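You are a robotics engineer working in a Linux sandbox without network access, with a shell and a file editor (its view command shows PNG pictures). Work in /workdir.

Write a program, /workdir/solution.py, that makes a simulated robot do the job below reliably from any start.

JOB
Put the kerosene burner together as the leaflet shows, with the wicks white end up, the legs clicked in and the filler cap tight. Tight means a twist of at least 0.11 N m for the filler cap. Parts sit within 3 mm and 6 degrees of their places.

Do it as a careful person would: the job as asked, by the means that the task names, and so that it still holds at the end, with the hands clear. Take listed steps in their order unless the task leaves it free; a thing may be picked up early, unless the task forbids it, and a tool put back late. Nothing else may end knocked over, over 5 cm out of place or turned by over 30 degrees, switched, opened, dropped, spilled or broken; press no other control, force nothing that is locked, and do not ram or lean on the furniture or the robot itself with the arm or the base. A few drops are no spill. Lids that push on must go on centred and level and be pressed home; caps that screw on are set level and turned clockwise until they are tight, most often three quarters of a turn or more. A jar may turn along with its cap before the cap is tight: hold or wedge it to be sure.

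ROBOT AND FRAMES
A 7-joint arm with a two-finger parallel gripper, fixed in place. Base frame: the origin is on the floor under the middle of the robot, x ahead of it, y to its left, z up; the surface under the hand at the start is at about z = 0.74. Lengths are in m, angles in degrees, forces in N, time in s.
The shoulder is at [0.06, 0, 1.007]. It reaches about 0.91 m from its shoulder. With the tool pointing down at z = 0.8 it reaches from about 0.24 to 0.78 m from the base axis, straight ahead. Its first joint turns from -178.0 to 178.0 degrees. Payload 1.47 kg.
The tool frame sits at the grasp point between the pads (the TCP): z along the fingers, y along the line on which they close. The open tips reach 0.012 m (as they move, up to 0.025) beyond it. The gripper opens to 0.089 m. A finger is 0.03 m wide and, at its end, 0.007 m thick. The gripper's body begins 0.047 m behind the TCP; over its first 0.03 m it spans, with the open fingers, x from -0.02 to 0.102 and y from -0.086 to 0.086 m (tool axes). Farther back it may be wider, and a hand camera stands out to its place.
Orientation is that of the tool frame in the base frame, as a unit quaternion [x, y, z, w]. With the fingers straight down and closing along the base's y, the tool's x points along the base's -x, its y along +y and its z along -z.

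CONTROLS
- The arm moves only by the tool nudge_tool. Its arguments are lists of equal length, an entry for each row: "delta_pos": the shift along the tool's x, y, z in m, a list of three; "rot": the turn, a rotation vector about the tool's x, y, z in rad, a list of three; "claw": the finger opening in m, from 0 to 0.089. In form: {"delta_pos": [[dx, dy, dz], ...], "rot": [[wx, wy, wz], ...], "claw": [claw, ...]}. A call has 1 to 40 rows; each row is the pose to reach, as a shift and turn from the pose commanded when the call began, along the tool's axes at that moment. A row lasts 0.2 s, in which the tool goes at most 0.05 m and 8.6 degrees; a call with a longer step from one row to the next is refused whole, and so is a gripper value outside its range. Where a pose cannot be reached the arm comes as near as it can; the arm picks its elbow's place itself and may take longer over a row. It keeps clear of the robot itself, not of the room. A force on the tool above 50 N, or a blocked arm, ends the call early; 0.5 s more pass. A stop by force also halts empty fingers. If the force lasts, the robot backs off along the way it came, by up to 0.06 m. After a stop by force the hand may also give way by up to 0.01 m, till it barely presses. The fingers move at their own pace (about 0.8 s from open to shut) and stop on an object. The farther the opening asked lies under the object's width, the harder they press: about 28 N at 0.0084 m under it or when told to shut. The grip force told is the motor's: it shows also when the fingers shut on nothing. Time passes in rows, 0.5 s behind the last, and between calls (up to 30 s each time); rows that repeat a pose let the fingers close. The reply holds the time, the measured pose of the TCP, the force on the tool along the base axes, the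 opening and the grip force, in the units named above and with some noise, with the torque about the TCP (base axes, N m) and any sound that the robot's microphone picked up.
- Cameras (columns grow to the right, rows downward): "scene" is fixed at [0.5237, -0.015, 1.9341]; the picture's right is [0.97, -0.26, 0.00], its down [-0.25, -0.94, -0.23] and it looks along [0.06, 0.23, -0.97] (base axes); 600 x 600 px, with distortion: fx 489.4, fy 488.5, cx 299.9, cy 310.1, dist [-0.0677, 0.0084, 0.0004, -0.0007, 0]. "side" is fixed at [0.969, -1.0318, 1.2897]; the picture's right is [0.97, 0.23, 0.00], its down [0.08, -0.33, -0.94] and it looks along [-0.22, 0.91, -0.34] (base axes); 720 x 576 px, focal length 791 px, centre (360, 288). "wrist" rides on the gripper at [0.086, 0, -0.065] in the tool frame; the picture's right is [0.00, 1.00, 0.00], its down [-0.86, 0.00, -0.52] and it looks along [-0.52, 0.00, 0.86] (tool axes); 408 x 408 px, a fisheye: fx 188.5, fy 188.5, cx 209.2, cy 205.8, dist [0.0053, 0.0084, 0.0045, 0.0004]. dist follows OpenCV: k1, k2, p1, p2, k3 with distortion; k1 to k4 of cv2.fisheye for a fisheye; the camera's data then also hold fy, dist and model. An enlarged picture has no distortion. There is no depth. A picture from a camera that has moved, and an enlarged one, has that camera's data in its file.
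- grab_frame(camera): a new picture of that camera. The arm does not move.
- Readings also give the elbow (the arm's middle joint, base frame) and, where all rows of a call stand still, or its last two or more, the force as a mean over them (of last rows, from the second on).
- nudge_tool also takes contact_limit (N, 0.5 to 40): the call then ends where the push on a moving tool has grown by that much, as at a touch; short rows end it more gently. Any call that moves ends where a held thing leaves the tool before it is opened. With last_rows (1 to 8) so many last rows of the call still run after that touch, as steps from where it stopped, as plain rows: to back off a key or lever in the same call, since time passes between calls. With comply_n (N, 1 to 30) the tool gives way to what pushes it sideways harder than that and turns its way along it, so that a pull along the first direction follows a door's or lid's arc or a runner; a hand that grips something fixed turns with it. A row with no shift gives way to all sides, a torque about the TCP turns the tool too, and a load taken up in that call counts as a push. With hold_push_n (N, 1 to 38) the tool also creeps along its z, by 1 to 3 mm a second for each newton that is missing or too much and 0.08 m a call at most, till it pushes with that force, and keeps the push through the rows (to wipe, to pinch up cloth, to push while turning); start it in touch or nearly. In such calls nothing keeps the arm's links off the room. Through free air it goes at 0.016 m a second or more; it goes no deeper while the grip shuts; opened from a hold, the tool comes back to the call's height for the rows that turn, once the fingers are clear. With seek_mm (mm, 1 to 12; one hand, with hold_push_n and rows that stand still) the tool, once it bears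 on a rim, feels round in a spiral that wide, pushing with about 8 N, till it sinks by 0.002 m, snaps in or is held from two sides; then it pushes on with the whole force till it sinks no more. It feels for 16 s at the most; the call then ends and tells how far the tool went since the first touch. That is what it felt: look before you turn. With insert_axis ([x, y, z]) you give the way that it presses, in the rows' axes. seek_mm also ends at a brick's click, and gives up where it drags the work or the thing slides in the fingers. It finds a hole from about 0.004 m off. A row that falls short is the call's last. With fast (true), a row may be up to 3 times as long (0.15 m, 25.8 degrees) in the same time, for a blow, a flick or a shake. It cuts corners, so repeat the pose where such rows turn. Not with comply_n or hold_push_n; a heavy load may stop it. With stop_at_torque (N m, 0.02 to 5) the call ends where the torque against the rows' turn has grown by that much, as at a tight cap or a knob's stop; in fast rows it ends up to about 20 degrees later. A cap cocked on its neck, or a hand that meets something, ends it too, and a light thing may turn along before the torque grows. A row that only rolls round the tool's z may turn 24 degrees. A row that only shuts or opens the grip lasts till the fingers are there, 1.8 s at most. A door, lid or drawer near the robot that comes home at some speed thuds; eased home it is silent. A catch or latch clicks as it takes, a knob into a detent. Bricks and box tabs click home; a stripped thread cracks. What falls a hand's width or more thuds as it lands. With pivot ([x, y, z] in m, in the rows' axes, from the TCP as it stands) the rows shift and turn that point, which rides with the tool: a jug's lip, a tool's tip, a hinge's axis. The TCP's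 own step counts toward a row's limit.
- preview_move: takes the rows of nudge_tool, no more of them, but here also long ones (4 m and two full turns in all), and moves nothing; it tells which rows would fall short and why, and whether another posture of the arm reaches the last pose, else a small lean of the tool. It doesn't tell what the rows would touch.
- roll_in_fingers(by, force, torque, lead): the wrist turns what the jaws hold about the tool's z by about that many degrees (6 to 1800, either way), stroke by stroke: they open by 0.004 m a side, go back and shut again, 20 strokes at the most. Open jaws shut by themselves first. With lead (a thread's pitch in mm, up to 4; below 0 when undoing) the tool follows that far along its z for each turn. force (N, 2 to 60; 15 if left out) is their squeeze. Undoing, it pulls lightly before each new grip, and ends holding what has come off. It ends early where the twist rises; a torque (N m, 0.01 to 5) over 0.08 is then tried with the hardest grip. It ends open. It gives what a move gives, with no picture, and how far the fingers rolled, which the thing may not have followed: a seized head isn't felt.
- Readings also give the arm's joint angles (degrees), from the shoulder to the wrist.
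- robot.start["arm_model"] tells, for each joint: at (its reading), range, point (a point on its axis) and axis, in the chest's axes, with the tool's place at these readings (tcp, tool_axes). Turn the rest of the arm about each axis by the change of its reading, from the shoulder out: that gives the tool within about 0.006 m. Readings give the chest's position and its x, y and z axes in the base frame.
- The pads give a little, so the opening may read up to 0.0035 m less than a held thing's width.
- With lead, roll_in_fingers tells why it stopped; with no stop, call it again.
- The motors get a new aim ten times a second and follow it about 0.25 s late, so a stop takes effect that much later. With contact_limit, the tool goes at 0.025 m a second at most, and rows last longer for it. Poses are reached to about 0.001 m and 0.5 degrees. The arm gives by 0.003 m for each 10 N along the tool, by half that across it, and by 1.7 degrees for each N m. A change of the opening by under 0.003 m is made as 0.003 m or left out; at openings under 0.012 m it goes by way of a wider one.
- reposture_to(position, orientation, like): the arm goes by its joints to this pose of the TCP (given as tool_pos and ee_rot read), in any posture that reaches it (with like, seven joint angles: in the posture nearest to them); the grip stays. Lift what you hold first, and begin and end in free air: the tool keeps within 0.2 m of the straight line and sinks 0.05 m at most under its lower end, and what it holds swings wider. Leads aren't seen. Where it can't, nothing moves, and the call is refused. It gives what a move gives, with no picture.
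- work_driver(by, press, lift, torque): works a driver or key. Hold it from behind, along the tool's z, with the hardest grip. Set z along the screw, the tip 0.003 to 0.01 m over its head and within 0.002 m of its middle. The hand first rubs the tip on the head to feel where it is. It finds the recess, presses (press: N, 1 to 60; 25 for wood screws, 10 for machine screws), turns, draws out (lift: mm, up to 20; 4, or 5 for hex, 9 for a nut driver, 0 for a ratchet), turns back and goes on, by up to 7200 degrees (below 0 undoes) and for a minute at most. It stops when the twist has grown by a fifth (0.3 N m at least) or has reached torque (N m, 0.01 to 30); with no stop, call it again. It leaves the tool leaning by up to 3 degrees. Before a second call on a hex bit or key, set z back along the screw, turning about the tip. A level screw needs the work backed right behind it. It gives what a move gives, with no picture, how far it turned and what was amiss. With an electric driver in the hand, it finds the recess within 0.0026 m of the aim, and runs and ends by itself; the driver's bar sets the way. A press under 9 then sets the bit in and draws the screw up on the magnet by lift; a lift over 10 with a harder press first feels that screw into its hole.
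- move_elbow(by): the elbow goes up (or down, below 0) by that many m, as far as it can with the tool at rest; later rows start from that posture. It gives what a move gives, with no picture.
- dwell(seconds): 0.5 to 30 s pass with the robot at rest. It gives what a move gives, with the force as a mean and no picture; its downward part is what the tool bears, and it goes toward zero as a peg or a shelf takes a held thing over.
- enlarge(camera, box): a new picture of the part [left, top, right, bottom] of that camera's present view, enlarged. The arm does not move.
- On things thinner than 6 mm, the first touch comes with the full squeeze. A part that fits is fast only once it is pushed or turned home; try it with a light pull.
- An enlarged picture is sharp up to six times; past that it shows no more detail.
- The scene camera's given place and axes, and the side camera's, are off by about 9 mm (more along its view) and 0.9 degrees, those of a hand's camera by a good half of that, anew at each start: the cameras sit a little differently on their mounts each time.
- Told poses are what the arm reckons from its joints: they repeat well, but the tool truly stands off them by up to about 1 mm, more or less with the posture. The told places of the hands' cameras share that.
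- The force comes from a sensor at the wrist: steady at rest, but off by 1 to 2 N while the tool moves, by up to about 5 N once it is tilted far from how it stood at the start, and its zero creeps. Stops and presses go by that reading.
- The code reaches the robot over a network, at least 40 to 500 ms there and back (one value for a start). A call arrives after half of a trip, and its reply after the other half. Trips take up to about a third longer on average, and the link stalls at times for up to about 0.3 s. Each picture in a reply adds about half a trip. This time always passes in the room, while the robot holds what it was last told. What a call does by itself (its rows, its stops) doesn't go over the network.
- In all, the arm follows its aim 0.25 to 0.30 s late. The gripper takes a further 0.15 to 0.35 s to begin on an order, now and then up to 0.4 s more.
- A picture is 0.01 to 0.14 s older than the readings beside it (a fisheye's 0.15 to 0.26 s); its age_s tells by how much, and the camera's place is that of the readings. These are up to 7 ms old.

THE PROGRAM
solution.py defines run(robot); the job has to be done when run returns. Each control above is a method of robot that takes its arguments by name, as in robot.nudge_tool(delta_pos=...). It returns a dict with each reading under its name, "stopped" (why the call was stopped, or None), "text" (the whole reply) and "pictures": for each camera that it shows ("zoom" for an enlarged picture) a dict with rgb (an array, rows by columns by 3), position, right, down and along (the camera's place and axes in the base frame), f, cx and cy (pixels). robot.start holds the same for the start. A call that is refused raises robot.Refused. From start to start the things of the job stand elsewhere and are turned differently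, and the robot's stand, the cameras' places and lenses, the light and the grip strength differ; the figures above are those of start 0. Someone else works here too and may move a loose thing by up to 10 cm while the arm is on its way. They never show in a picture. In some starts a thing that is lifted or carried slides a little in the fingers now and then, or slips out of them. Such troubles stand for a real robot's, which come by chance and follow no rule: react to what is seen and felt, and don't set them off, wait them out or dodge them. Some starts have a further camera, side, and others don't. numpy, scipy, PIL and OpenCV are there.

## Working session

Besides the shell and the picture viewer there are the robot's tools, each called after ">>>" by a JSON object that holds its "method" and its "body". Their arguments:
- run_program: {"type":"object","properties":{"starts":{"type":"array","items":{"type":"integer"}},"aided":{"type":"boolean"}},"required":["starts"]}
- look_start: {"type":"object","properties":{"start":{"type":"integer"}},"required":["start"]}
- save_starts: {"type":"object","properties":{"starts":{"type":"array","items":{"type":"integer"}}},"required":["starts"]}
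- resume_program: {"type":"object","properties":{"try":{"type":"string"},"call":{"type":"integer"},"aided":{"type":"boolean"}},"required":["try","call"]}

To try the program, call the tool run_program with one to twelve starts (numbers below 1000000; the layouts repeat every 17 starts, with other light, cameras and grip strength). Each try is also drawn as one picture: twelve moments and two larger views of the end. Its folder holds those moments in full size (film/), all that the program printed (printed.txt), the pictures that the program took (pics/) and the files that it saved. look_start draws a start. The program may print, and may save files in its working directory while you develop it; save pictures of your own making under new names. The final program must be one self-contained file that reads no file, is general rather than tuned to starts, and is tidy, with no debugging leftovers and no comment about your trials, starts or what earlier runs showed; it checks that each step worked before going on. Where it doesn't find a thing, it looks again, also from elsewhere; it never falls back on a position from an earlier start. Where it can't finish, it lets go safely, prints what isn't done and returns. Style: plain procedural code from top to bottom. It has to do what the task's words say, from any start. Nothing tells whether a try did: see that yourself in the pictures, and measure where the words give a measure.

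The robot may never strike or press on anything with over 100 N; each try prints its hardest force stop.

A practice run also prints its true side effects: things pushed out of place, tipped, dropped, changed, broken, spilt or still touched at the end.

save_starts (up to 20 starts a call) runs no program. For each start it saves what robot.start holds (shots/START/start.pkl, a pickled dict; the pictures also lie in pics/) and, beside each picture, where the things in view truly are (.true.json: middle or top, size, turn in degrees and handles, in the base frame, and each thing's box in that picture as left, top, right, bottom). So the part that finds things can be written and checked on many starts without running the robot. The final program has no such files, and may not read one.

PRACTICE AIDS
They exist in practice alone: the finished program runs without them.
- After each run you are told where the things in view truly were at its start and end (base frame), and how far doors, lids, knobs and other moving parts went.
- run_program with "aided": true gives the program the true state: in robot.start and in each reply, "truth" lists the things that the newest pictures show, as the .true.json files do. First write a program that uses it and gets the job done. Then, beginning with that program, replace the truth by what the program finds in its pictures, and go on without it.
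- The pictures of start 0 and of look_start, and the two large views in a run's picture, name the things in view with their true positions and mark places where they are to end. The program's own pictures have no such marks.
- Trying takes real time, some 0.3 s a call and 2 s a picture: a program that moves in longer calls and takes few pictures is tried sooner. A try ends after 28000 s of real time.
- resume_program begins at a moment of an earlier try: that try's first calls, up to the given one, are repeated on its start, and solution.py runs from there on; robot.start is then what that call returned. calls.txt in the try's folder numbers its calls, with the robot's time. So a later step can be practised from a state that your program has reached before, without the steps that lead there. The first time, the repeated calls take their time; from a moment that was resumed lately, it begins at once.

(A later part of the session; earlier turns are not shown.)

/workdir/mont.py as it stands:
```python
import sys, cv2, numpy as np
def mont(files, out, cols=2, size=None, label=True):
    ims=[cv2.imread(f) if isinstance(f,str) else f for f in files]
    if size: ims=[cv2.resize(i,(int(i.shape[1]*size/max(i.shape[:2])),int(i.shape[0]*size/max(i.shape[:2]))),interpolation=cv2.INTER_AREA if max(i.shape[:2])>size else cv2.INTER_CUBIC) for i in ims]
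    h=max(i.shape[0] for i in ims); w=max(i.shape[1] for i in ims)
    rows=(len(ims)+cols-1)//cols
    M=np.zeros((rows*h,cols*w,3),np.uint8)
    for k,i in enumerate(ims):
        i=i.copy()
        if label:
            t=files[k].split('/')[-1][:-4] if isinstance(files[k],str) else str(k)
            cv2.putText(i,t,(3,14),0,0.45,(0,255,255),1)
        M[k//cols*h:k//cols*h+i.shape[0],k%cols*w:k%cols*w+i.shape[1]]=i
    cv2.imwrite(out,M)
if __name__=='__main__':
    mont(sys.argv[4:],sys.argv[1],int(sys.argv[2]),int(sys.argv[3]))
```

```bash
cd /workdir && ls && wc -l src/*.py && cat src/a_head.py src/b_shapes.py
```

```text
c1.py
cal.pkl
dev.py
geo.py
lib0.py
mont.py
old
pics
runs
shots
solution.py
src
start0
t_cal.py
t_feat.py
t_sur.py
t_wr.py
v
x1.pkl
x2.pkl
   84 src/a_head.py
  147 src/b_shapes.py
  347 src/c_vision.py
  578 total
"""Puts the kerosene burner together in the leaflet's order.

The scene camera gives the rough places. The hand camera, calibrated on the tank,
measures each part on the table, in the fingers and on its seat by fitting the
part's outline to the picture. Lengths are in m, angles in rad, poses are 4 x 4.
"""
import pickle, os  #DBG
from types import SimpleNamespace as Bag

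import cv2
import numpy as np
from scipy.optimize import least_squares
from scipy.spatial.transform import Rotation

DEG = np.pi / 180
UP = np.array([0.0, 0.0, 1.0])
SHOULDER = np.array([0.06, 0.0, 1.007])
TABLE_HEIGHT = 0.74

S = Bag()  # the robot and all that is known of the room; filled by run()


# ---------------------------------------------------------------- geometry

def turn(vector):
    return Rotation.from_rotvec(vector).as_matrix()


def turn_vector(axes):
    return Rotation.from_matrix(axes).as_rotvec()


def pose(position=(0, 0, 0), axes=np.eye(3)):
    matrix = np.eye(4)
    matrix[:3, :3], matrix[:3, 3] = axes, position
    return matrix


def upright(x, y, z, yaw=0.0):
    return pose((x, y, z), turn(yaw * UP))


def raised(frame, by):
    return pose(frame[:3, 3] + by * UP, frame[:3, :3])


def carry_points(frame, points):
    return np.asarray(points) @ frame[:3, :3].T + frame[:3, 3]


def inverse(frame):
    return np.linalg.inv(frame)


def wrap(angle):
    return (angle + np.pi) % (2 * np.pi) - np.pi


def polar(radius, angle):
    return radius * np.cos(angle), radius * np.sin(angle)


def bearing(point):
    return np.arctan2(point[1] - SHOULDER[1], point[0] - SHOULDER[0])


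def yaw_of(frame):
    return np.arctan2(frame[1, 0], frame[0, 0])


def tilt_of(frame):
    return np.arccos(np.clip(frame[2, 2], -1, 1))


def apart(first, second):
    """Distance between two poses, seen from above."""
    return np.linalg.norm(first[:2, 3] - second[:2, 3])


def circle(radius, count, x=0.0, y=0.0, z=0.0):
    dx, dy = polar(radius, (np.arange(count) + 0.5) * 2 * np.pi / count)
    return np.column_stack([x + dx, y + dy, np.full(count, z)])


# ---------------------------------------------------------------- the things
# Each shape has its origin in the middle of its foot.
#   drums:  solid bodies (x, y, inner radius, outer radius, low, high)
#   rims:   circular edges (x, y, z, radius, half width of a thin wall or 0)
#   flanks: outlines of cylinders (x, y, radius, low, high)
#   bars:   straight edges (from, to)
#   marks:  what to expect in a picture (feature, points, weight); enough: the score that counts as seen
#   foot:   how high it stands over the table in its holder

HOLES = [polar(0.0345, 60 * k * DEG) for k in range(6)]
SOCKETS = [polar(0.097, (90 + 120 * k) * DEG) for k in range(3)]
NECK = polar(0.095, -73 * DEG)
FINS = [(30 + 120 * k) * DEG for k in range(3)]


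def shape(drums, marks, enough, rims=(), flanks=(), bars=(), foot=0.0, yaws=(0.0,), grid=0.002):
    drums = np.array(drums, float)
    return Bag(drums=drums, rims=rims, flanks=flanks, bars=bars, marks=marks, enough=enough, foot=foot,
               yaws=yaws, grid=grid, height=drums[:, 5].max(),
               radius=(np.hypot(drums[:, 0], drums[:, 1]) + drums[:, 3]).max())


def spots(places, z):
    return np.array([(x, y, z) for x, y in places])


def axis_points(low, high, count):
    return np.linspace(low * UP, high * UP, count)


def tube_shape(inner, outer, height):
    middle, count = (inner + outer) / 2, int(outer * 1200)
    return shape(
        drums=[(0, 0, inner, outer, 0, height)],
        rims=[(0, 0, height, middle, (outer - inner) / 2), (0, 0, 0, inner, 0), (0, 0, 0, outer, 0)],
        flanks=[(0, 0, outer, 0.004, height - 0.004)],
        marks=[('ridge', circle(middle, count, z=height), 1.0),
               ('ridge', circle(middle - 0.007, count // 2, z=height), -0.5),
               ('dark', circle(middle, count // 2, z=height / 2), 0.6),
               ('dark', circle(middle + 0.022, count // 2, z=height / 2), -0.4)],
        enough=0.5, grid=0.0015)


def tank_shape():
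    steps = [(0.0191, 0.097), (0.0427, 0.090), (0.0544, 0.084), (0.064, 0.078), (0.1112, 0.058)]
    rod = [polar(r, 240 * DEG) for r in (0.075, 0.09, 0.105)]
    return shape(
        drums=[(0, 0, 0, r, 0, z) for r, z in steps + [(0.1205, 0.046)]]
        + [(x, y, 0, 0.0105, 0.058, 0.075) for x, y in SOCKETS]
        + [(*NECK, 0, 0.0111, 0.058, 0.078), (*polar(0.123, 240 * DEG), 0, 0.012, 0.058, 0.082)],
        rims=[(0, 0, z, r, 0) for r, z in steps[:4]] + [(0, 0, 0.046, 0.1207, 0)]
        + [(x, y, 0.090, 0.008, 0) for x, y in HOLES]
        + [(x, y, 0.075, r, 0) for x, y in SOCKETS for r in (0.0105, 0.0071)]
        + [(*NECK, 0.078, r, 0) for r in (0.0111, 0.0083)],
        marks=[('blue', circle(0.114, 24, z=0.055), 1.0), ('blue', circle(0.082, 12, z=0.058), 0.5),
               ('blue', circle(0.058, 18, z=0.08), -1.0), ('blue', circle(0.128, 24, z=0.046), -0.5),
               ('fitting', circle(0.0097, 8, *NECK, z=0.078), 0.5), ('blue', spots(rod, 0.07), -0.1),
               ('pit', spots(HOLES, 0.088), 0.2), ('pit', spots(SOCKETS, 0.074), 0.2)],
        enough=1.0, yaws=np.arange(0, 360, 3) * DEG)


def ring_shape():
    bars = []
    for angle in FINS:
        along, across = np.array([*polar(1, angle), 0]), np.array([*polar(0.003, angle + 90 * DEG), 0])
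        bars += [(0.046 * along + side + 0.032 * UP, 0.104 * along + side + 0.032 * UP)
                 for side in (across, -across)]
    tips = [polar(r, angle) for angle in FINS for r in (0.048, 0.056, 0.064)]
    return shape(
        drums=[(0, 0, 0.0736, 0.1117, 0.006, 0.012)]
        + [(*polar(r, angle), 0, 0.0035, 0.012, 0.032) for angle in FINS for r in np.arange(0.045, 0.106, 0.01)],
        rims=[(0, 0, 0.012, 0.1117, 0), (0, 0, 0.012, 0.0736, 0)] + [(x, y, 0.012, 0.0045, 0) for x, y in SOCKETS],
        bars=bars,
        marks=[('grey', circle(0.107, 18, z=0.012), 0.5), ('grey', circle(0.078, 18, z=0.012), 0.5),
               ('wood', circle(0.118, 18, z=0.01), 0.4), ('wood', circle(0.067, 18, z=0.01), 0.4),
               ('grey', spots(tips, 0.028), 0.3)],
        enough=1.45, yaws=np.arange(0, 120, 3) * DEG)


SHAPES = {
    'tank': tank_shape(),
    'cap': shape(
        drums=[(0, 0, 0, 0.015, 0, 0.016)],
        rims=[(0, 0, 0.0155, 0.0146, 0), (0, 0, 0, 0.015, 0)], flanks=[(0, 0, 0.015, 0.002, 0.014)],
        marks=[('red', circle(0.011, 12, z=0.016), 1.0), ('red', circle(0.021, 12, z=0.012), -0.7)], enough=0.5),
    'wick': shape(
        drums=[(0, 0, 0, 0.0059, 0, 0.046), (0, 0, 0, 0.005, 0.046, 0.055)],
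        rims=[(0, 0, 0.055, 0.004, 0), (0, 0, 0.046, 0.0054, 0), (0, 0, 0.001, 0.0057, 0)],
        flanks=[(0, 0, 0.0059, 0.003, 0.045), (0, 0, 0.0052, 0.048, 0.052)],
        marks=[('white', circle(0.002, 4, z=0.054), 1.0), ('white', circle(0.011, 8, z=0.054), -1.0),
               ('brass', axis_points(0.02, 0.04, 3), 0.5), ('cool', circle(0.014, 8, z=0.016), -0.5)],
        enough=0.6, foot=0.004, grid=0.0015),
    'inner': tube_shape(0.0227, 0.0239, 0.070),
    'outer': tube_shape(0.0451, 0.0464, 0.076),
    'spreader': shape(
        drums=[(0, 0, 0, 0.031, 0.006, 0.0085), (0, 0, 0, 0.007, 0.0085, 0.023)],
        rims=[(0, 0, 0.0085, 0.031, 0), (0, 0, 0.0222, 0.0066, 0)], flanks=[(0, 0, 0.007, 0.012, 0.021)],
        marks=[('yellow', circle(0.027, 16, z=0.009), 0.7), ('yellow', circle(0.015, 8, z=0.01), 0.3),
               ('yellow', circle(0.036, 16, z=0.008), -0.7)], enough=0.55),
    'jacket': tube_shape(0.0576, 0.0589, 0.096),
    'leg': shape(
        drums=[(0, 0, 0, 0.005, 0, 0.0133), (0, 0, 0, 0.0075, 0.0133, 0.1233), (0, 0, 0, 0.0039, 0.1233, 0.13),
               (0, 0, 0, 0.002, 0.13, 0.135)],
        rims=[(0, 0, 0.1233, 0.0075, 0), (0, 0, 0.1233, 0.0039, 0), (0, 0, 0.0133, 0.0075, 0)],
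        flanks=[(0, 0, 0.0075, 0.016, 0.121), (0, 0, 0.005, 0.003, 0.012), (0, 0, 0.0039, 0.125, 0.129)],
        marks=[('cool', axis_points(0.016, 0.11, 8), 1.0), ('blue', circle(0.0058, 6, z=0.1233), 0.6),
               ('blue', circle(0.013, 8, z=0.1233), -0.6), ('cool', circle(0.014, 8, z=0.014), -1.0)],
        enough=0.65, foot=0.006, grid=0.0015),
    'ring': ring_shape(),
}

# The leaflet's board: origin in the middle of its lower edge, x along it, leaning towards +y.
BOARD_HALF, BOARD_BACK, BOARD_TOP = 0.21, 0.14, 0.265
BOARD = Bag(
    marks=[('grey', np.linspace((-0.2, 0.005, 0.01), (0.2, 0.005, 0.01), 12), 1.0),
           ('wood', np.linspace((-0.2, -0.012, 0), (0.2, -0.012, 0), 12), 1.0),
           ('white', np.linspace((-0.2, 0.01, 0.02), (-0.2, 0.12, 0.23), 6), 0.5),
           ('white', np.linspace((0.2, 0.01, 0.02), (0.2, 0.12, 0.23), 6), 0.5),
           ('wood', spots([(-0.225, 0), (0.225, 0)], 0), 0.4),
           ('print', np.array([(x, 0.53 * z, z) for x in np.linspace(-0.16, 0.16, 5) for z in (0.04, 0.1, 0.16)]), 1.5)],
    yaws=np.arange(-150, -29, 2) * DEG, foot=0.0, grid=0.006, radius=0.2)

NAMES = {'tank': 'kerosene tank', 'cap': 'filler cap', 'wick': 'wick', 'inner': 'inner flame tube',
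         'outer': 'outer flame tube', 'spreader': 'flame spreader', 'jacket': 'burner jacket',
         'leg': 'burner leg', 'ring': 'pot ring'}
COUNTS = {'spreader': 1, 'cap': 1, 'ring': 1, 'jacket': 1, 'outer': 1, 'inner': 1, 'leg': 3, 'wick': 6}


def tip_depth(opening):
    """How far the finger tips stand out beyond the TCP."""
    return np.sqrt(0.055 ** 2 - (opening / 2 - 0.009) ** 2) - 0.030


def hand_boxes(opening):
    """Fingers, links and body as boxes (low corner, high corner) in the tool frame; the pads come first."""
    tip, half = tip_depth(opening), opening / 2
    boxes = []
    for wide, inner, outer, back, front in [
            (0.0155, half, half + 0.007, tip - 0.04, tip),
            (0.009, half + 0.007, half + 0.013, tip - 0.04, tip - 0.006),
            (0.015, half, half + 0.02, tip - 0.055, tip - 0.036),
            (0.015, half * 0.6, 0.053 + 0.75 * half, -0.09, tip - 0.055)]:
        boxes += [((-wide, inner, back), (wide, outer, front)), ((-wide, -outer, back), (wide, -inner, front))]
    return np.array(boxes + [((-0.025, -0.052, -0.09), (0.025, 0.052, -0.047)),
                             ((-0.052, -0.052, -0.16), (0.04, 0.052, -0.08))])
```

```bash
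cd /workdir && cat src/c_vision.py
```

```text
# ---------------------------------------------------------------- pictures

TINTS = {'wood': (0, 0), 'grey': (-0.27, 0.32), 'blue': (-0.6, 0.7), 'yellow': (-0.03, -0.62), 'red': (0.52, 0.3)}


def view_of(picture, tool=None, opening=0.0):
    """A pinhole view. With a tool pose it is the hand camera's, corrected for how that sits on its mount."""
    axes = turn(turn_vector(np.column_stack([picture['right'], picture['down'], picture['along']])))
    view = Bag(told=pose(picture['position'], axes), f=picture['f'], tool=tool, opening=opening, maps=None,
               centre=np.array([picture['cx'], picture['cy']]) - 0.5,
               image=cv2.GaussianBlur(picture['rgb'].astype(np.float32), (0, 0), 0.8))
    view.tones = 20 * np.sqrt(view.image + 10)
    view.frame = view.told if tool is None else view.told @ S.mount
    return view


def project(view, points, frame=None):
    frame = view.frame if frame is None else frame
    local = (points - frame[:3, 3]) @ frame[:3, :3]
    depth = np.maximum(local[:, 2], 0.01)
    return local[:, :2] / depth[:, None] * view.f + view.centre, depth


def tints(image):
    """Red over green, blue over green and lightness, all as logarithms."""
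    log = np.log(image + 4)
    return np.dstack([log[..., 0] - log[..., 1], log[..., 2] - log[..., 1], log.mean(axis=2)])


def table_tint(view):
    tint = tints(view.image[::3, ::3]).reshape(-1, 3)
    warmth = tint[:, 0] - tint[:, 1]
    wood = tint[(warmth > 0.35) & (warmth < 0.85) & (tint[:, 0] > 0.08)]
    return np.median(wood, axis=0) if len(wood) > 50 else np.array([0.27, -0.3, 4.5])


def feature_maps(view, pixels_per_mm):
    """How much each pixel looks like each colour or small feature, from 0 to 1."""
    def lens(mm):
        return cv2.getStructuringElement(cv2.MORPH_ELLIPSE, (2 * int(mm * pixels_per_mm / 2 + 1) + 1,) * 2)

    base = table_tint(view)
    if view.tool is not None and S.hand_tint is not None:
        base[:2] = S.hand_tint
    tint = tints(view.image) - base.astype(np.float32)
    misfit = np.array([(tint[..., 0] - a) ** 2 + (tint[..., 1] - b) ** 2 for a, b in TINTS.values()])
    likeness = np.exp((misfit.min(axis=0) - misfit) / 0.06)
    maps = dict(zip(TINTS, likeness / likeness.sum(axis=0)))
    light = np.ascontiguousarray(tint[..., 2])
    blueness = np.log(view.image[..., 2] + 10)
    maps['dark'] = np.clip(-light / 0.6, 0, 1) * (1 - maps['blue'])
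    maps['white'] = maps['grey'] * np.clip((light + 0.6) / 0.6, 0, 1)
    maps['cool'] = np.clip(tint[..., 1] / 0.5, 0, 1)
    maps['brass'] = np.clip(-tint[..., 1] / 0.3, 0, 1)
    maps['fitting'] = np.clip(maps['yellow'] + maps['red'] + maps['wood'] * 0.7, 0, 1)
    maps['ridge'] = np.clip(cv2.morphologyEx(blueness, cv2.MORPH_TOPHAT, lens(4)) / 0.2, 0, 1)
    maps['pit'] = np.clip(cv2.morphologyEx(light, cv2.MORPH_BLACKHAT, lens(16)) / 0.5, 0, 1)
    maps['print'] = cv2.blur(maps['pit'] * (1 - maps['wood']), lens(30).shape) * 2
    return maps


def silhouette(view, points):
    mask = np.zeros(view.image.shape[:2], np.uint8)
    pixels = np.clip(project(view, points)[0], -5000, 5000)
    cv2.fillConvexPoly(mask, cv2.convexHull(pixels.astype(np.int32)), 1)
    return mask


def scan(view, model, middle, span, count=1, free=None, yaws=None):
    """The best (score, pose) pairs of a thing that stands on the table within span of middle."""
    scale = view.f / np.linalg.norm(view.frame[:3, 3] - (middle[0], middle[1], S.table + 0.05)) / 1000
    if view.maps is None:
        view.maps = feature_maps(view, scale)
    grid, half = model.grid, int(span / model.grid)
    pad = int(max(np.hypot(p[:, 0], p[:, 1]).max() for _, p, _ in model.marks) / grid) + 2
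    side, corner = 2 * half + 1, np.array(middle[:2]) - (half + pad) * grid
    lens = np.array([[view.f, 0, view.centre[0]], [0, view.f, view.centre[1]], [0, 0, 1]]) @ view.frame[:3, :3].T
    layers = {}
    for feature, points, _ in model.marks:
        image = cv2.GaussianBlur(view.maps[feature], (0, 0), max(0.3, 400 * grid * scale))
        if free is not None:
            image = image * free
        for z in set(points[:, 2]):
            origin = np.array([*corner, S.table + model.foot + z]) - view.frame[:3, 3]
            plane = lens @ np.column_stack([(grid, 0, 0), (0, grid, 0), origin])
            layers[feature, z] = cv2.warpPerspective(image, plane, (side + 2 * pad,) * 2,
                                                     flags=cv2.INTER_LINEAR | cv2.WARP_INVERSE_MAP)
    best, best_yaw = np.full((side, side), -9, np.float32), np.zeros((side, side), np.float32)
    for yaw in model.yaws if yaws is None else yaws:
        score = np.zeros((side, side), np.float32)
        for feature, points, weight in model.marks:
            cells = np.rint(points @ turn(yaw * UP)[:2].T / grid).astype(int) + pad
            score += np.float32(weight / len(points)) * sum(
                layers[feature, z][j:j + side, i:i + side] for (i, j), z in zip(cells, points[:, 2]))
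        best_yaw[score > best] = yaw
        best = np.maximum(best, score)
    best[np.hypot(*np.mgrid[-half:half + 1, -half:half + 1]) > half] = -9
    found = []
    for _ in range(count):
        j, i = np.unravel_index(best.argmax(), best.shape)
        x, y = corner + (np.array([i, j]) + pad) * grid
        found.append((float(best[j, i]), upright(x, y, S.table + model.foot, float(best_yaw[j, i]))))
        cv2.circle(best, (int(i), int(j)), int(min(0.02, 2.5 * model.radius) / grid), -9, -1)
    return found


def hull_points(kind, frame):
    return carry_points(frame, np.concatenate([circle(outer + 0.004, 16, x, y, z)
                                               for x, y, _, outer, low, high in SHAPES[kind].drums
                                               for z in (low, high)]))


def board_points(frame):
    return carry_points(frame, [(side * (BOARD_HALF + 0.015), y, z) for side in (-1, 1) for y, z in
                                ((-0.008, 0), (BOARD_BACK + 0.02, 0), (BOARD_BACK, BOARD_TOP + 0.02))])


def stitch(tiles):
    """One picture out of enlarged parts of the same camera's view."""
    f = min(tile['f'] for tile in tiles)
    corners = np.array([(np.array(edge) - (tile['cx'], tile['cy'])) * f / tile['f']
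                        for tile in tiles for edge in ((0, 0), tile['rgb'].shape[1::-1])])
    centre, size = -corners.min(axis=0), np.ptp(corners, axis=0).astype(int)
    whole = np.zeros((size[1], size[0], 3), np.uint8)
    for tile in tiles:
        k = f / tile['f']
        shift = centre - 0.5 - k * (np.array([tile['cx'], tile['cy']]) - 0.5)
        cv2.warpAffine(tile['rgb'], np.array([[k, 0, shift[0]], [0, k, shift[1]]]), whole.shape[1::-1], whole,
                       cv2.INTER_CUBIC, cv2.BORDER_TRANSPARENT)
    return dict(tiles[0], rgb=whole, f=f, cx=centre[0], cy=centre[1])


def coarse(model, grid):
    return Bag(**dict(vars(model), grid=grid))


def cluster(found, count):
    """The best count of the (score, pose) pairs that stand together in one holder."""
    groups = [[pair for pair in found if apart(pair[1], frame) < 0.11][:count] for _, frame in found]
    return max(groups, key=lambda group: sum(score for score, _ in group))


def read_overview(view, middle, counts):
    """The tank, the leaflet and the loose parts as a view of the whole table shows them."""
    tank = scan(view, coarse(SHAPES['tank'], 0.006), middle, 0.6, yaws=[0])[0][1]
    score, tank = scan(view, SHAPES['tank'], tank[:2, 3], 0.02)[0]
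    free = 1 - silhouette(view, hull_points('tank', tank))
    board = scan(view, BOARD, tank[:2, 3], 0.6, 1, free, BOARD.yaws + bearing(tank[:2, 3]))[0]
    free &= 1 - silhouette(view, board_points(board[1]))
    things = []
    for kind, count in counts.items():
        found = scan(view, SHAPES[kind], tank[:2, 3], 0.68, 2 * count, free)
        things.append((kind, cluster(found, count) + found[count:count + 1]))
        for _, frame in cluster(found, count):
            free &= 1 - silhouette(view, hull_points(kind, frame))
    return (score, tank), board, things


# ---------------------------------------------------------------- outlines

def outline(kind, frame, view):
    """Points on a thing's edges, their directions and wall half widths, in the thing's own frame."""
    model, eye = SHAPES[kind], (inverse(frame) @ view.frame)[:3, 3]
    points, directions, walls = [], [], []

    def add(where, along, wall=0.0):
        points.append(where)
        directions.append(np.broadcast_to(along, where.shape))
        walls.append(np.full(len(where), wall))

    for x, y, z, radius, wall in model.rims:
        count = int(np.clip(radius * 1800, 16, 90))
        add(circle(radius, count, x, y, z), np.cross(UP, circle(1, count)), wall)
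    for x, y, radius, low, high in model.flanks:
        spread = np.arccos(min(1, radius / max(1e-6, np.hypot(eye[0] - x, eye[1] - y))))
        for side in (spread, -spread) if spread > 0.3 else ():
            dx, dy = polar(radius, np.arctan2(eye[1] - y, eye[0] - x) + side)
            add(axis_points(low, high, int((high - low) / 0.004) + 2) + (x + dx, y + dy, 0), UP)
    for start, end in model.bars:
        add(np.linspace(start, end, 14), (end - start) / np.linalg.norm(end - start))
    return np.concatenate(points), np.concatenate(directions), np.concatenate(walls)


def hidden(points, view, things):
    """Which points the fingers or the given (kind, pose) pairs cover in a view."""
    def between(start, ray, low, high):
        ray = np.where(abs(ray) < 1e-9, 1e-9, ray)
        first, second = (low - start) / ray, (high - start) / ray
        return np.minimum(first, second), np.maximum(first, second)

    covered = np.zeros(len(points), bool)
    for kind, frame in things:
        start = carry_points(inverse(frame), points)[:, None]
        ray = carry_points(inverse(frame), view.frame[:3, 3]) - start
        x, y, inner, outer, low, high = SHAPES[kind].drums.T
        dx, dy = start[..., 0] - x, start[..., 1] - y
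        speed = ray[..., 0] ** 2 + ray[..., 1] ** 2 + 1e-12
        nearest = -(dx * ray[..., 0] + dy * ray[..., 1]) / speed
        miss = dx ** 2 + dy ** 2 - nearest ** 2 * speed
        body = np.sqrt(np.maximum((outer - 0.0003) ** 2 - miss, 0) / speed)
        bore = np.sqrt(np.maximum((inner + 0.0008) ** 2 - miss, 0) / speed) * (inner > 0)
        enter, leave = between(start[..., 2], ray[..., 2], low + 0.0004, high - 0.0012)
        enter = np.maximum(np.maximum(enter, nearest - body), 0)
        leave = np.minimum(np.minimum(leave, nearest + body), 1)
        covered |= ((enter < leave) & ((enter < nearest - bore) | (leave > nearest + bore))).any(axis=1)
    if view.tool is not None:
        start = carry_points(inverse(view.tool), points)[:, None]
        ray = carry_points(inverse(view.tool), view.frame[:3, 3]) - start
        boxes = hand_boxes(view.opening)
        enter, leave = between(start, ray, boxes[:, 0] - 0.001, boxes[:, 1] + 0.001)
        covered |= (np.maximum(enter.max(axis=2), 0) < np.minimum(leave.min(axis=2), 1)).any(axis=1)
    return covered


def edges_in_sight(view, kind, frame, others, floor):
    """The outline points that a view should show: own place, pixel, normal, wall half width, pixels per m."""
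    local, directions, walls = outline(kind, frame, view)
    points = carry_points(frame, local)
    pixels, depth = project(view, points)
    along = project(view, points + directions @ frame[:3, :3].T * 1e-4)[0] - pixels
    normal = along[:, ::-1] * (1, -1) / (np.linalg.norm(along, axis=1, keepdims=True) + 1e-12)
    keep = (pixels > 5).all(axis=1) & (pixels < np.array(view.image.shape[1::-1]) - 6).all(axis=1)
    keep &= (points[:, 2] > floor) & ~hidden(points, view, [(kind, frame), *others])
    return local[keep], pixels[keep], normal[keep], walls[keep], view.f / depth[keep]


def sample(view, where):
    where = where.astype(np.float32)
    return cv2.remap(view.tones, where[..., 0], where[..., 1], cv2.INTER_CUBIC, borderMode=cv2.BORDER_REPLICATE)


def lattice(*ranges):
    """Every combination of the values for each of the three shifts and three turns."""
    return np.stack(np.meshgrid(*ranges), axis=-1).reshape(-1, 6).astype(float)


def search(view, kind, frame, changes, others=(), basis=None, floor=0.0):
    """Tries small changes of a pose, along and about the axes of basis, for the one that lies best on edges."""
    basis = frame if basis is None else basis
    local, _, normal, walls, scale = edges_in_sight(view, kind, frame, others, floor)
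    if len(local) < 8:
        return frame
    arms = carry_points(inverse(basis) @ frame, local)
    moved = arms @ turn(changes[:, 3:]).transpose(0, 2, 1) + changes[:, None, :3]
    pixels = project(view, carry_points(basis, moved.reshape(-1, 3)))[0].reshape(len(changes), -1, 2)
    across = normal * np.maximum(1.2 + (walls > 0), (0.0004 + walls) * scale)[:, None]
    before, after = sample(view, pixels - across), sample(view, pixels + across)
    strength = np.linalg.norm(after - before, axis=2)
    if walls.any():
        crest = sample(view, pixels[:, walls > 0])
        rise = ((crest - before[:, walls > 0]) * (crest - after[:, walls > 0])).sum(axis=2)
        strength[:, walls > 0] = np.sqrt(np.maximum(rise, 0))
    size = np.linalg.norm(changes / (abs(changes).max(axis=0) + 1e-9), axis=1)
    best = changes[((strength / (strength + 15)).mean(axis=1) - 0.015 * size).argmax()]
    return basis @ pose(best[:3], turn(best[3:])) @ inverse(basis) @ frame


def match_edges(view, kind, frame, others, reach, floor=0.0):
    """Seeks the picture's edge within reach (m) of each outline point that should be in sight."""
    local, pixels, normal, walls, scale = edges_in_sight(view, kind, frame, others, floor)
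    if len(local) < 8:
        return None
    step = max(0.5, np.median(scale) * 0.00012)
    window = np.maximum(reach * scale, 2.0)[:, None]
    wall = np.rint(np.maximum(walls * scale, 1.4) / step).astype(int) * (walls > 0)
    half = int(window.max() / step) + wall.max() + 3
    offsets = np.arange(-half, half + 1) * step
    where = pixels[:, None] + normal[:, None] * offsets[:, None]
    aside = normal[:, None, ::-1] * (3 * step, -3 * step)
    slope = np.gradient(sum(sample(view, where + k * aside) for k in (-1, 0, 1)), axis=1) * 2 / 3
    rows, columns = np.arange(len(pixels))[:, None], np.arange(len(offsets))
    product = (slope[rows, np.maximum(columns - wall[:, None], 0)]
               * slope[rows, np.minimum(columns + wall[:, None], len(offsets) - 1)]).sum(axis=2)
    strength = np.sqrt(np.maximum(np.where(wall[:, None] > 0, -product, product), 0))
    left, middle, right = strength[:, :-2], strength[:, 1:-1], strength[:, 2:]
    offsets = offsets[1:-1]
    merit = (np.minimum(middle, 25) * ((middle > left) & (middle >= right) & (abs(offsets) <= window))
             * np.exp(-1.2 * (offsets / window) ** 2))
    pick = (rows[:, 0], merit.argmax(axis=1))
    bend = np.minimum(left[pick] - 2 * middle[pick] + right[pick], -1e-6)
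    offset = offsets[pick[1]] + step * np.clip(0.5 * (left[pick] - right[pick]) / bend, -0.5, 0.5)
    found = (merit[pick] > 0) & (middle[pick] > 3.5)
    close = found & (abs(offset) < np.maximum(0.8, 0.0004 * scale))
    return Bag(local=local[found], pixel=(pixels + normal * offset[:, None])[found], normal=normal[found],
               weight=np.minimum(middle[pick][found] / 10, 1), support=close.sum() / (len(pixels) + 4))


def edge_misfit(view, match, frame, camera=None):
    """Distances (m) between the matched edges and the outline, and how they grow as its points move."""
    camera = view.frame if camera is None else camera
    pixels, depth = project(view, carry_points(frame, match.local), camera)
    misfit = ((pixels - match.pixel) * match.normal).sum(axis=1) * depth / view.f
    lean = ((pixels - view.centre) * match.normal).sum(axis=1) / view.f
    return misfit, np.column_stack([match.normal, -lean]) @ camera[:3, :3].T


STANDING = (0.01, 0.01, 0.0004, 0.002, 0.002, 0.2)
NEARBY = lattice(np.arange(-8, 8.1, 0.6) / 1000, np.arange(-8, 8.1, 0.6) / 1000, 0, 0, 0, 0)


def fit(view, kind, frame, others=(), freedom=STANDING, reach=0.0016, basis=None, floor=0.0):
    """Moves a thing's pose on to its edges in a view; gives the pose and the share of edges that agree.

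    freedom tells how far it may shift along and turn about the axes of basis (by default its own).
    """
    start, change, freedom = frame, np.zeros(6), np.array(freedom)
    basis = frame if basis is None else basis
    for window in np.geomspace(reach, 0.0008, 4):
        match = match_edges(view, kind, frame, others, window, floor)
        if match is None or len(match.local) < 6:
            return frame, 0.0
        for _ in range(3):
            misfit, gradient = edge_misfit(view, match, frame)
            gradient = gradient @ basis[:3, :3]
            arm = carry_points(inverse(basis) @ frame, match.local) - change[:3]
            jacobian = np.hstack([gradient, np.cross(arm, gradient)])
            weight = match.weight / (1 + (4 * misfit / window) ** 2) / 0.0005 ** 2
            change -= np.linalg.solve(jacobian.T @ (jacobian * weight[:, None]) + np.diag(freedom ** -2.0),
                                      jacobian.T @ (weight * misfit) + change / freedom ** 2)
            frame = basis @ pose(change[:3], turn(change[3:])) @ inverse(basis) @ start
    match = match_edges(view, kind, frame, others, 0.0008, floor)
    return frame, match.support if match else 0.0


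def calibrate(views, tanks):
    """Finds how the hand camera sits, and the tank, from its apparent pose in each of several views."""
    def unpack(x):
        return pose(x[:3], turn(x[3:6])), upright(*x[6:])

    def residuals(x):
        mount, tank = unpack(x)
        misfits = [edge_misfit(view, match, tank, view.told @ mount)[0] * np.sqrt(match.weight)
                   for view, match in zip(views, matches) if match]
        return np.concatenate(misfits + [x[:6] * (0.03, 0.03, 0.03, 0.01, 0.01, 0.01)])

    x = np.array([0, 0, 0, 0, 0, 0, *np.median([tank[:3, 3] for tank in tanks], axis=0), yaw_of(tanks[0])])
    for window, spread in ((0.001, 0.003), (0.002, 0.0005), (0.0012, 0.0003), (0.0008, 0.0002)):
        matches = [match_edges(view, 'tank', tank, (), window) for view, tank in zip(views, tanks)]
        x = least_squares(residuals, x, loss='cauchy', f_scale=spread, x_scale=0.001, max_nfev=15).x
        mount, tank = unpack(x)
        tanks = [tank] * len(views)
        for view in views:
            view.frame = view.told @ mount
    matches = [match_edges(view, 'tank', tank, (), 0.0008) for view in views]
    return mount, tank, [match.support if match else 0.0 for match in matches]
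```

```bash
cd /workdir && cat c1.py dev.py; cat t_cal.py; cat t_wr.py
```

```text
import pickle
from types import SimpleNamespace as Bag
import cv2, numpy as np
from scipy.spatial.transform import Rotation
S = Bag(); LOG=[]
SHOULDER=np.array([0.06,0,1.007]); UP=np.array([0,0,1.])
def turn(v): return Rotation.from_rotvec(v).as_matrix()
def pose(p,R=np.eye(3)):
    T=np.eye(4);T[:3,:3]=R;T[:3,3]=p;return T
def hand_axes(h,lean=0.):
    c,s=np.cos(h),np.sin(h)
    return np.array([[c,s,0],[s,-c,0],[0,0,-1.]])@turn([0,lean,0])
def wrap(a): return (a+np.pi)%(2*np.pi)-np.pi
def bearing(p): return np.arctan2(p[1]-SHOULDER[1],p[0]-SHOULDER[0])
def heading(T): return np.arctan2(T[0,1],-T[1,1])
def spare(T):
    v=T[:3,:3].T@(SHOULDER-T[:3,3])+[0,0,.2468]
    return .649-np.hypot(np.hypot(v[0],v[1])-.076,v[2])
def note(r):
    S.reply=r;S.at=pose(r['tool_pos'],Rotation.from_quat(r['ee_rot']).as_matrix());return r
def jump(T):
    a=np.degrees(bearing(T[:3,3]));r=note(S.robot.reposture_to(position=T[:3,3].tolist(),orientation=Rotation.from_matrix(T[:3,:3]).as_quat().tolist(),like=[a,20,0,80,0,80,float(np.degrees(wrap(bearing(T[:3,3])-heading(T))))]))
    S.aim=T.copy();return r
def line(T,step=.03):
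    D=np.linalg.inv(S.aim)@T;w=Rotation.from_matrix(D[:3,:3]).as_rotvec()
    n=int(max(1,np.ceil(np.linalg.norm(D[:3,3])/step),np.ceil(np.linalg.norm(w)/.14)))
    k=list(range(1,n+1))+[n]
    r=note(S.robot.nudge_tool(delta_pos=[(D[:3,3]*i/n).tolist() for i in k],rot=[(w*i/n).tolist() for i in k],claw=[S.claw]*len(k)));S.aim=T.copy()
    if r['stopped']:print('STOP',r['stopped'])
    return r
def snap(P,rad,tag):
    c=S.robot.start['pictures']['wrist']
    v=np.array([[0,1,0],[-.856,0,-.517],[-.517,0,.856]])@(S.at[:3,:3].T@(P-S.at[:3,3])-[.086,0,-.065])
    u=np.array([c['cx'],c['cy']])+c['f']*v[:2]/v[2];h=np.clip(c['f']*rad/v[2],34,204);u=np.clip(u,h,408-h)
    box=[int(round(x)) for x in(*(u-h),*(u+h))]
    shot('wrist',box,tag)
def shot(cam,box,tag):
    r=S.robot.enlarge(camera=cam,box=box);c=r['pictures']['zoom']
    LOG.append(dict(tag=tag,pic=c,box=box,T=S.at.copy(),aim=S.aim.copy(),q=S.reply['joint angles'],gap=S.reply['finger_gap'],truth=r.get('truth')))
def at_height(T,z): T=T.copy();T[2,3]=z;return T
def run(robot):
    S.robot=robot;note(robot.start);S.aim=S.at.copy();S.claw=.05
    c=robot.start['pictures']['scene'];mid=c['position']+c['along']*(.74-c['position'][2])/c['along'][2]
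    b=bearing(mid)
    for a in sorted([b+1.4,b-1.4],key=abs):
        try:jump(pose([.06+.32*np.cos(a),.32*np.sin(a),1.1],hand_axes(a)));break
        except robot.Refused as e:print('park',np.degrees(a),e)
    shot('scene',[0,0,600,600],'scene')
    T={}
    for t in robot.grab_frame(camera='scene')['truth']:T.setdefault(t['name'],[]).append(t)
    for x in(0,290):
        for y in(0,290):shot('scene',[x,y,x+310,y+310],'tile')
    LOG[0]['truth']=T
    C=np.array(T['kerosene tank'][0]['centre']);C[2]=.82;a=bearing(C)
    jump(pose([C[0],C[1],.98],hand_axes(a)))
    for dh,lean,z,back in[(0,0,.93,.03),(0,35,.92,.04),(-90,0,.93,.04),(-150,-20,.90,0),(90,0,.93,.04),(60,-25,.90,0)]:
        R=hand_axes(a+np.radians(dh),np.radians(lean));H=pose([*(C[:2]-back*hand_axes(a+np.radians(dh))[:2,0]),z],R)
        if dh==90:line(pose([C[0],C[1],.95],hand_axes(a-.5)))
        r=line(H);snap(C,.13,'tank')
    for name,top,rad in[('filler cap',.756,.04),('wick tube',.799,.09),('inner flame tube',.81,.07),('outer flame tube',.816,.09),('burner jacket',.836,.1),('burner leg',.881,.1),('pot ring',.772,.14),('flame spreader',.763,.05)]:
        P=np.mean([t['centre'] for t in T[name]],0);P[2]=top;a=bearing(P)
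        out=np.array([np.cos(a),np.sin(a),0])
        for k,(dh,up,back) in enumerate([(0,.15,.1),(np.random.uniform(-1,1),.075,.06*(name=='pot ring'))]):
            for lean in np.radians(np.arange(0,50,3)):
                H=pose(P+up*UP-back*out,hand_axes(a+dh*(lean<.3),lean))
                H[2,3]=max(H[2,3],.92 if lean>.1 or name in('filler cap','flame spreader','pot ring') else 0)
                if spare(H)>.012 and spare(at_height(H,.97))>.012:break
            try:
                if k==0:line(at_height(S.aim,.97));jump(at_height(H,.97))
                else: line(at_height(H,S.aim[2,3]))
                r=line(H)
            except robot.Refused as e:print(name,e);continue
            snap(np.array([P[0],P[1],(top+.74)/2]),[.17,rad][k],name+[' wide',' near'][k])
    if 'side' in robot.start['pictures']:shot('side',[0,0,720,576],'side')
    shot('scene',[0,0,600,600],'scene2')
    pickle.dump(LOG,open('log.pkl','wb'))
import glob,pickle,json,cv2,numpy as np,time
from mont import mont
np.set_printoptions(precision=4,suppress=True,linewidth=200)
exec(''.join(open(f).read() for f in sorted(glob.glob('/workdir/src/*.py'))))
def reset(): S.mount=np.eye(4);S.table=.74;S.hand_tint=None
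reset()
KIND={'kerosene tank':'tank','filler cap':'cap','wick tube':'wick','inner flame tube':'inner','outer flame tube':'outer','flame spreader':'spreader','burner jacket':'jacket','burner leg':'leg','pot ring':'ring'}
def truth_things(T):
    out=[]
    for t in T:
        if t['name'] not in KIND:continue
        k=KIND[t['name']];y=np.radians(t['yaw']);c=np.array(t['centre'][:2])
        if k=='tank':c=c+.004*np.array([-np.sin(y),np.cos(y)])
        out.append((k,upright(*c,t['foot_top_z'][0],y)))
    return out
def start_truth(s): return truth_things(json.load(open(f'/workdir/shots/{s%17}/pics/000_scene.true.json'))['things'])
def draw(view,items,others=(),k=2,text='',floor=0):
    im=cv2.resize(cv2.cvtColor(np.clip(view.image,0,255).astype(np.uint8),cv2.COLOR_RGB2BGR),None,fx=k,fy=k,interpolation=cv2.INTER_CUBIC)
    for n,(kind,T) in enumerate(items):
        P=carry_points(T,outline(kind,T,view)[0]);P=P[~hidden(P,view,list(items)+list(others))&(P[:,2]>floor)]
        for u in (project(view,P)[0]+.5)*k-.5:
            if abs(u).max()<5000:cv2.circle(im,(int(u[0]*16),int(u[1]*16)),16,[(0,255,0),(255,0,255),(0,255,255)][n%3],-1,cv2.LINE_AA,4)
    cv2.putText(im,text,(3,30),0,.55,(0,255,255),2)
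    return im
from dev import *
ims=[];OUT={}
for s in (0,2,3,4,5):
    reset();L=pickle.load(open(f'runs/007_start{s}/log.pkl','rb'));tr=dict(start_truth(s))['tank']
    V=[view_of(l['pic'],l['T'],l['gap']) for l in L if l['tag']=='tank'];t0=time.time();Ts=[]
    for v in V:
        sc,T=scan(v,SHAPES['tank'],tr[:3,3]+.01,.06)[0]
        T2,su=fit(v,'tank',T,freedom=(.01,.01,.01,.02,.02,.2),reach=.005);Ts.append(T2)
        print(f'  {sc:.2f} {su:.2f}',((T2-tr)[:3,3]*1e3).round(1),round(wrap(yaw_of(T)-yaw_of(tr))/DEG,1),round(wrap(yaw_of(T2)-yaw_of(tr))/DEG,1),end=' |')
    m,T,su=calibrate(V,Ts);OUT[s]=m,T
    print('\n',s,(m[:3,3]*1e3).round(1),(turn_vector(m[:3,:3])/DEG).round(2),((T-tr)[:3,3]*1e3).round(1),round(wrap(yaw_of(T)-yaw_of(tr))/DEG,1),np.round(su,2),round(time.time()-t0,1))
    if s==3:ims=[draw(v,[('tank',T)],k=1.5) for v in V]
mont(ims,'v/a.png',3);pickle.dump(OUT,open('cal.pkl','wb'))
from dev import *
CAL=pickle.load(open('cal.pkl','rb'));ims=[]
for s in (0,2,3,4,5):
    reset();S.mount,tank=CAL[s];S.table=tank[2,3];L=pickle.load(open(f'runs/007_start{s}/log.pkl','rb'));tr=start_truth(s)
    S.hand_tint=table_tint(view_of(L[5]['pic']))[:2]
    for l in L[11:]:
        if l['tag'][-4:] not in('wide','near'):continue
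        k=KIND[l['tag'][:-5]];v=view_of(l['pic'],l['T'],l['gap']);mine=[T for kk,T in tr if kk==k];mid=np.mean([T[:2,3] for T in mine],0)+.03
        t0=time.time();f=scan(v,SHAPES[k],mid,.14,COUNTS[k]+2);o=[];it=[]
        for sc,T in f:
            fl=S.table+(.019 if k in('wick','leg') else -1);T2,su=fit(v,k,search(v,k,T,NEARBY,floor=fl),floor=fl)
            e=min(apart(T2,U) for U in mine)*1e3;o.append(f'{sc:.1f}/{su:.2f}'+(f'({e:.1f})' if e<4 else 'x'))
            if e<5:it.append((k,T2))
        print(s,k,l['tag'][-4:],*o)
        if s==3 and l['tag'][-4:]=='near':ims.append(draw(v,it,k=1.25,floor=S.table+(.019 if k in('wick','leg') else -1)))
mont(ims,'v/a.png',4)
```

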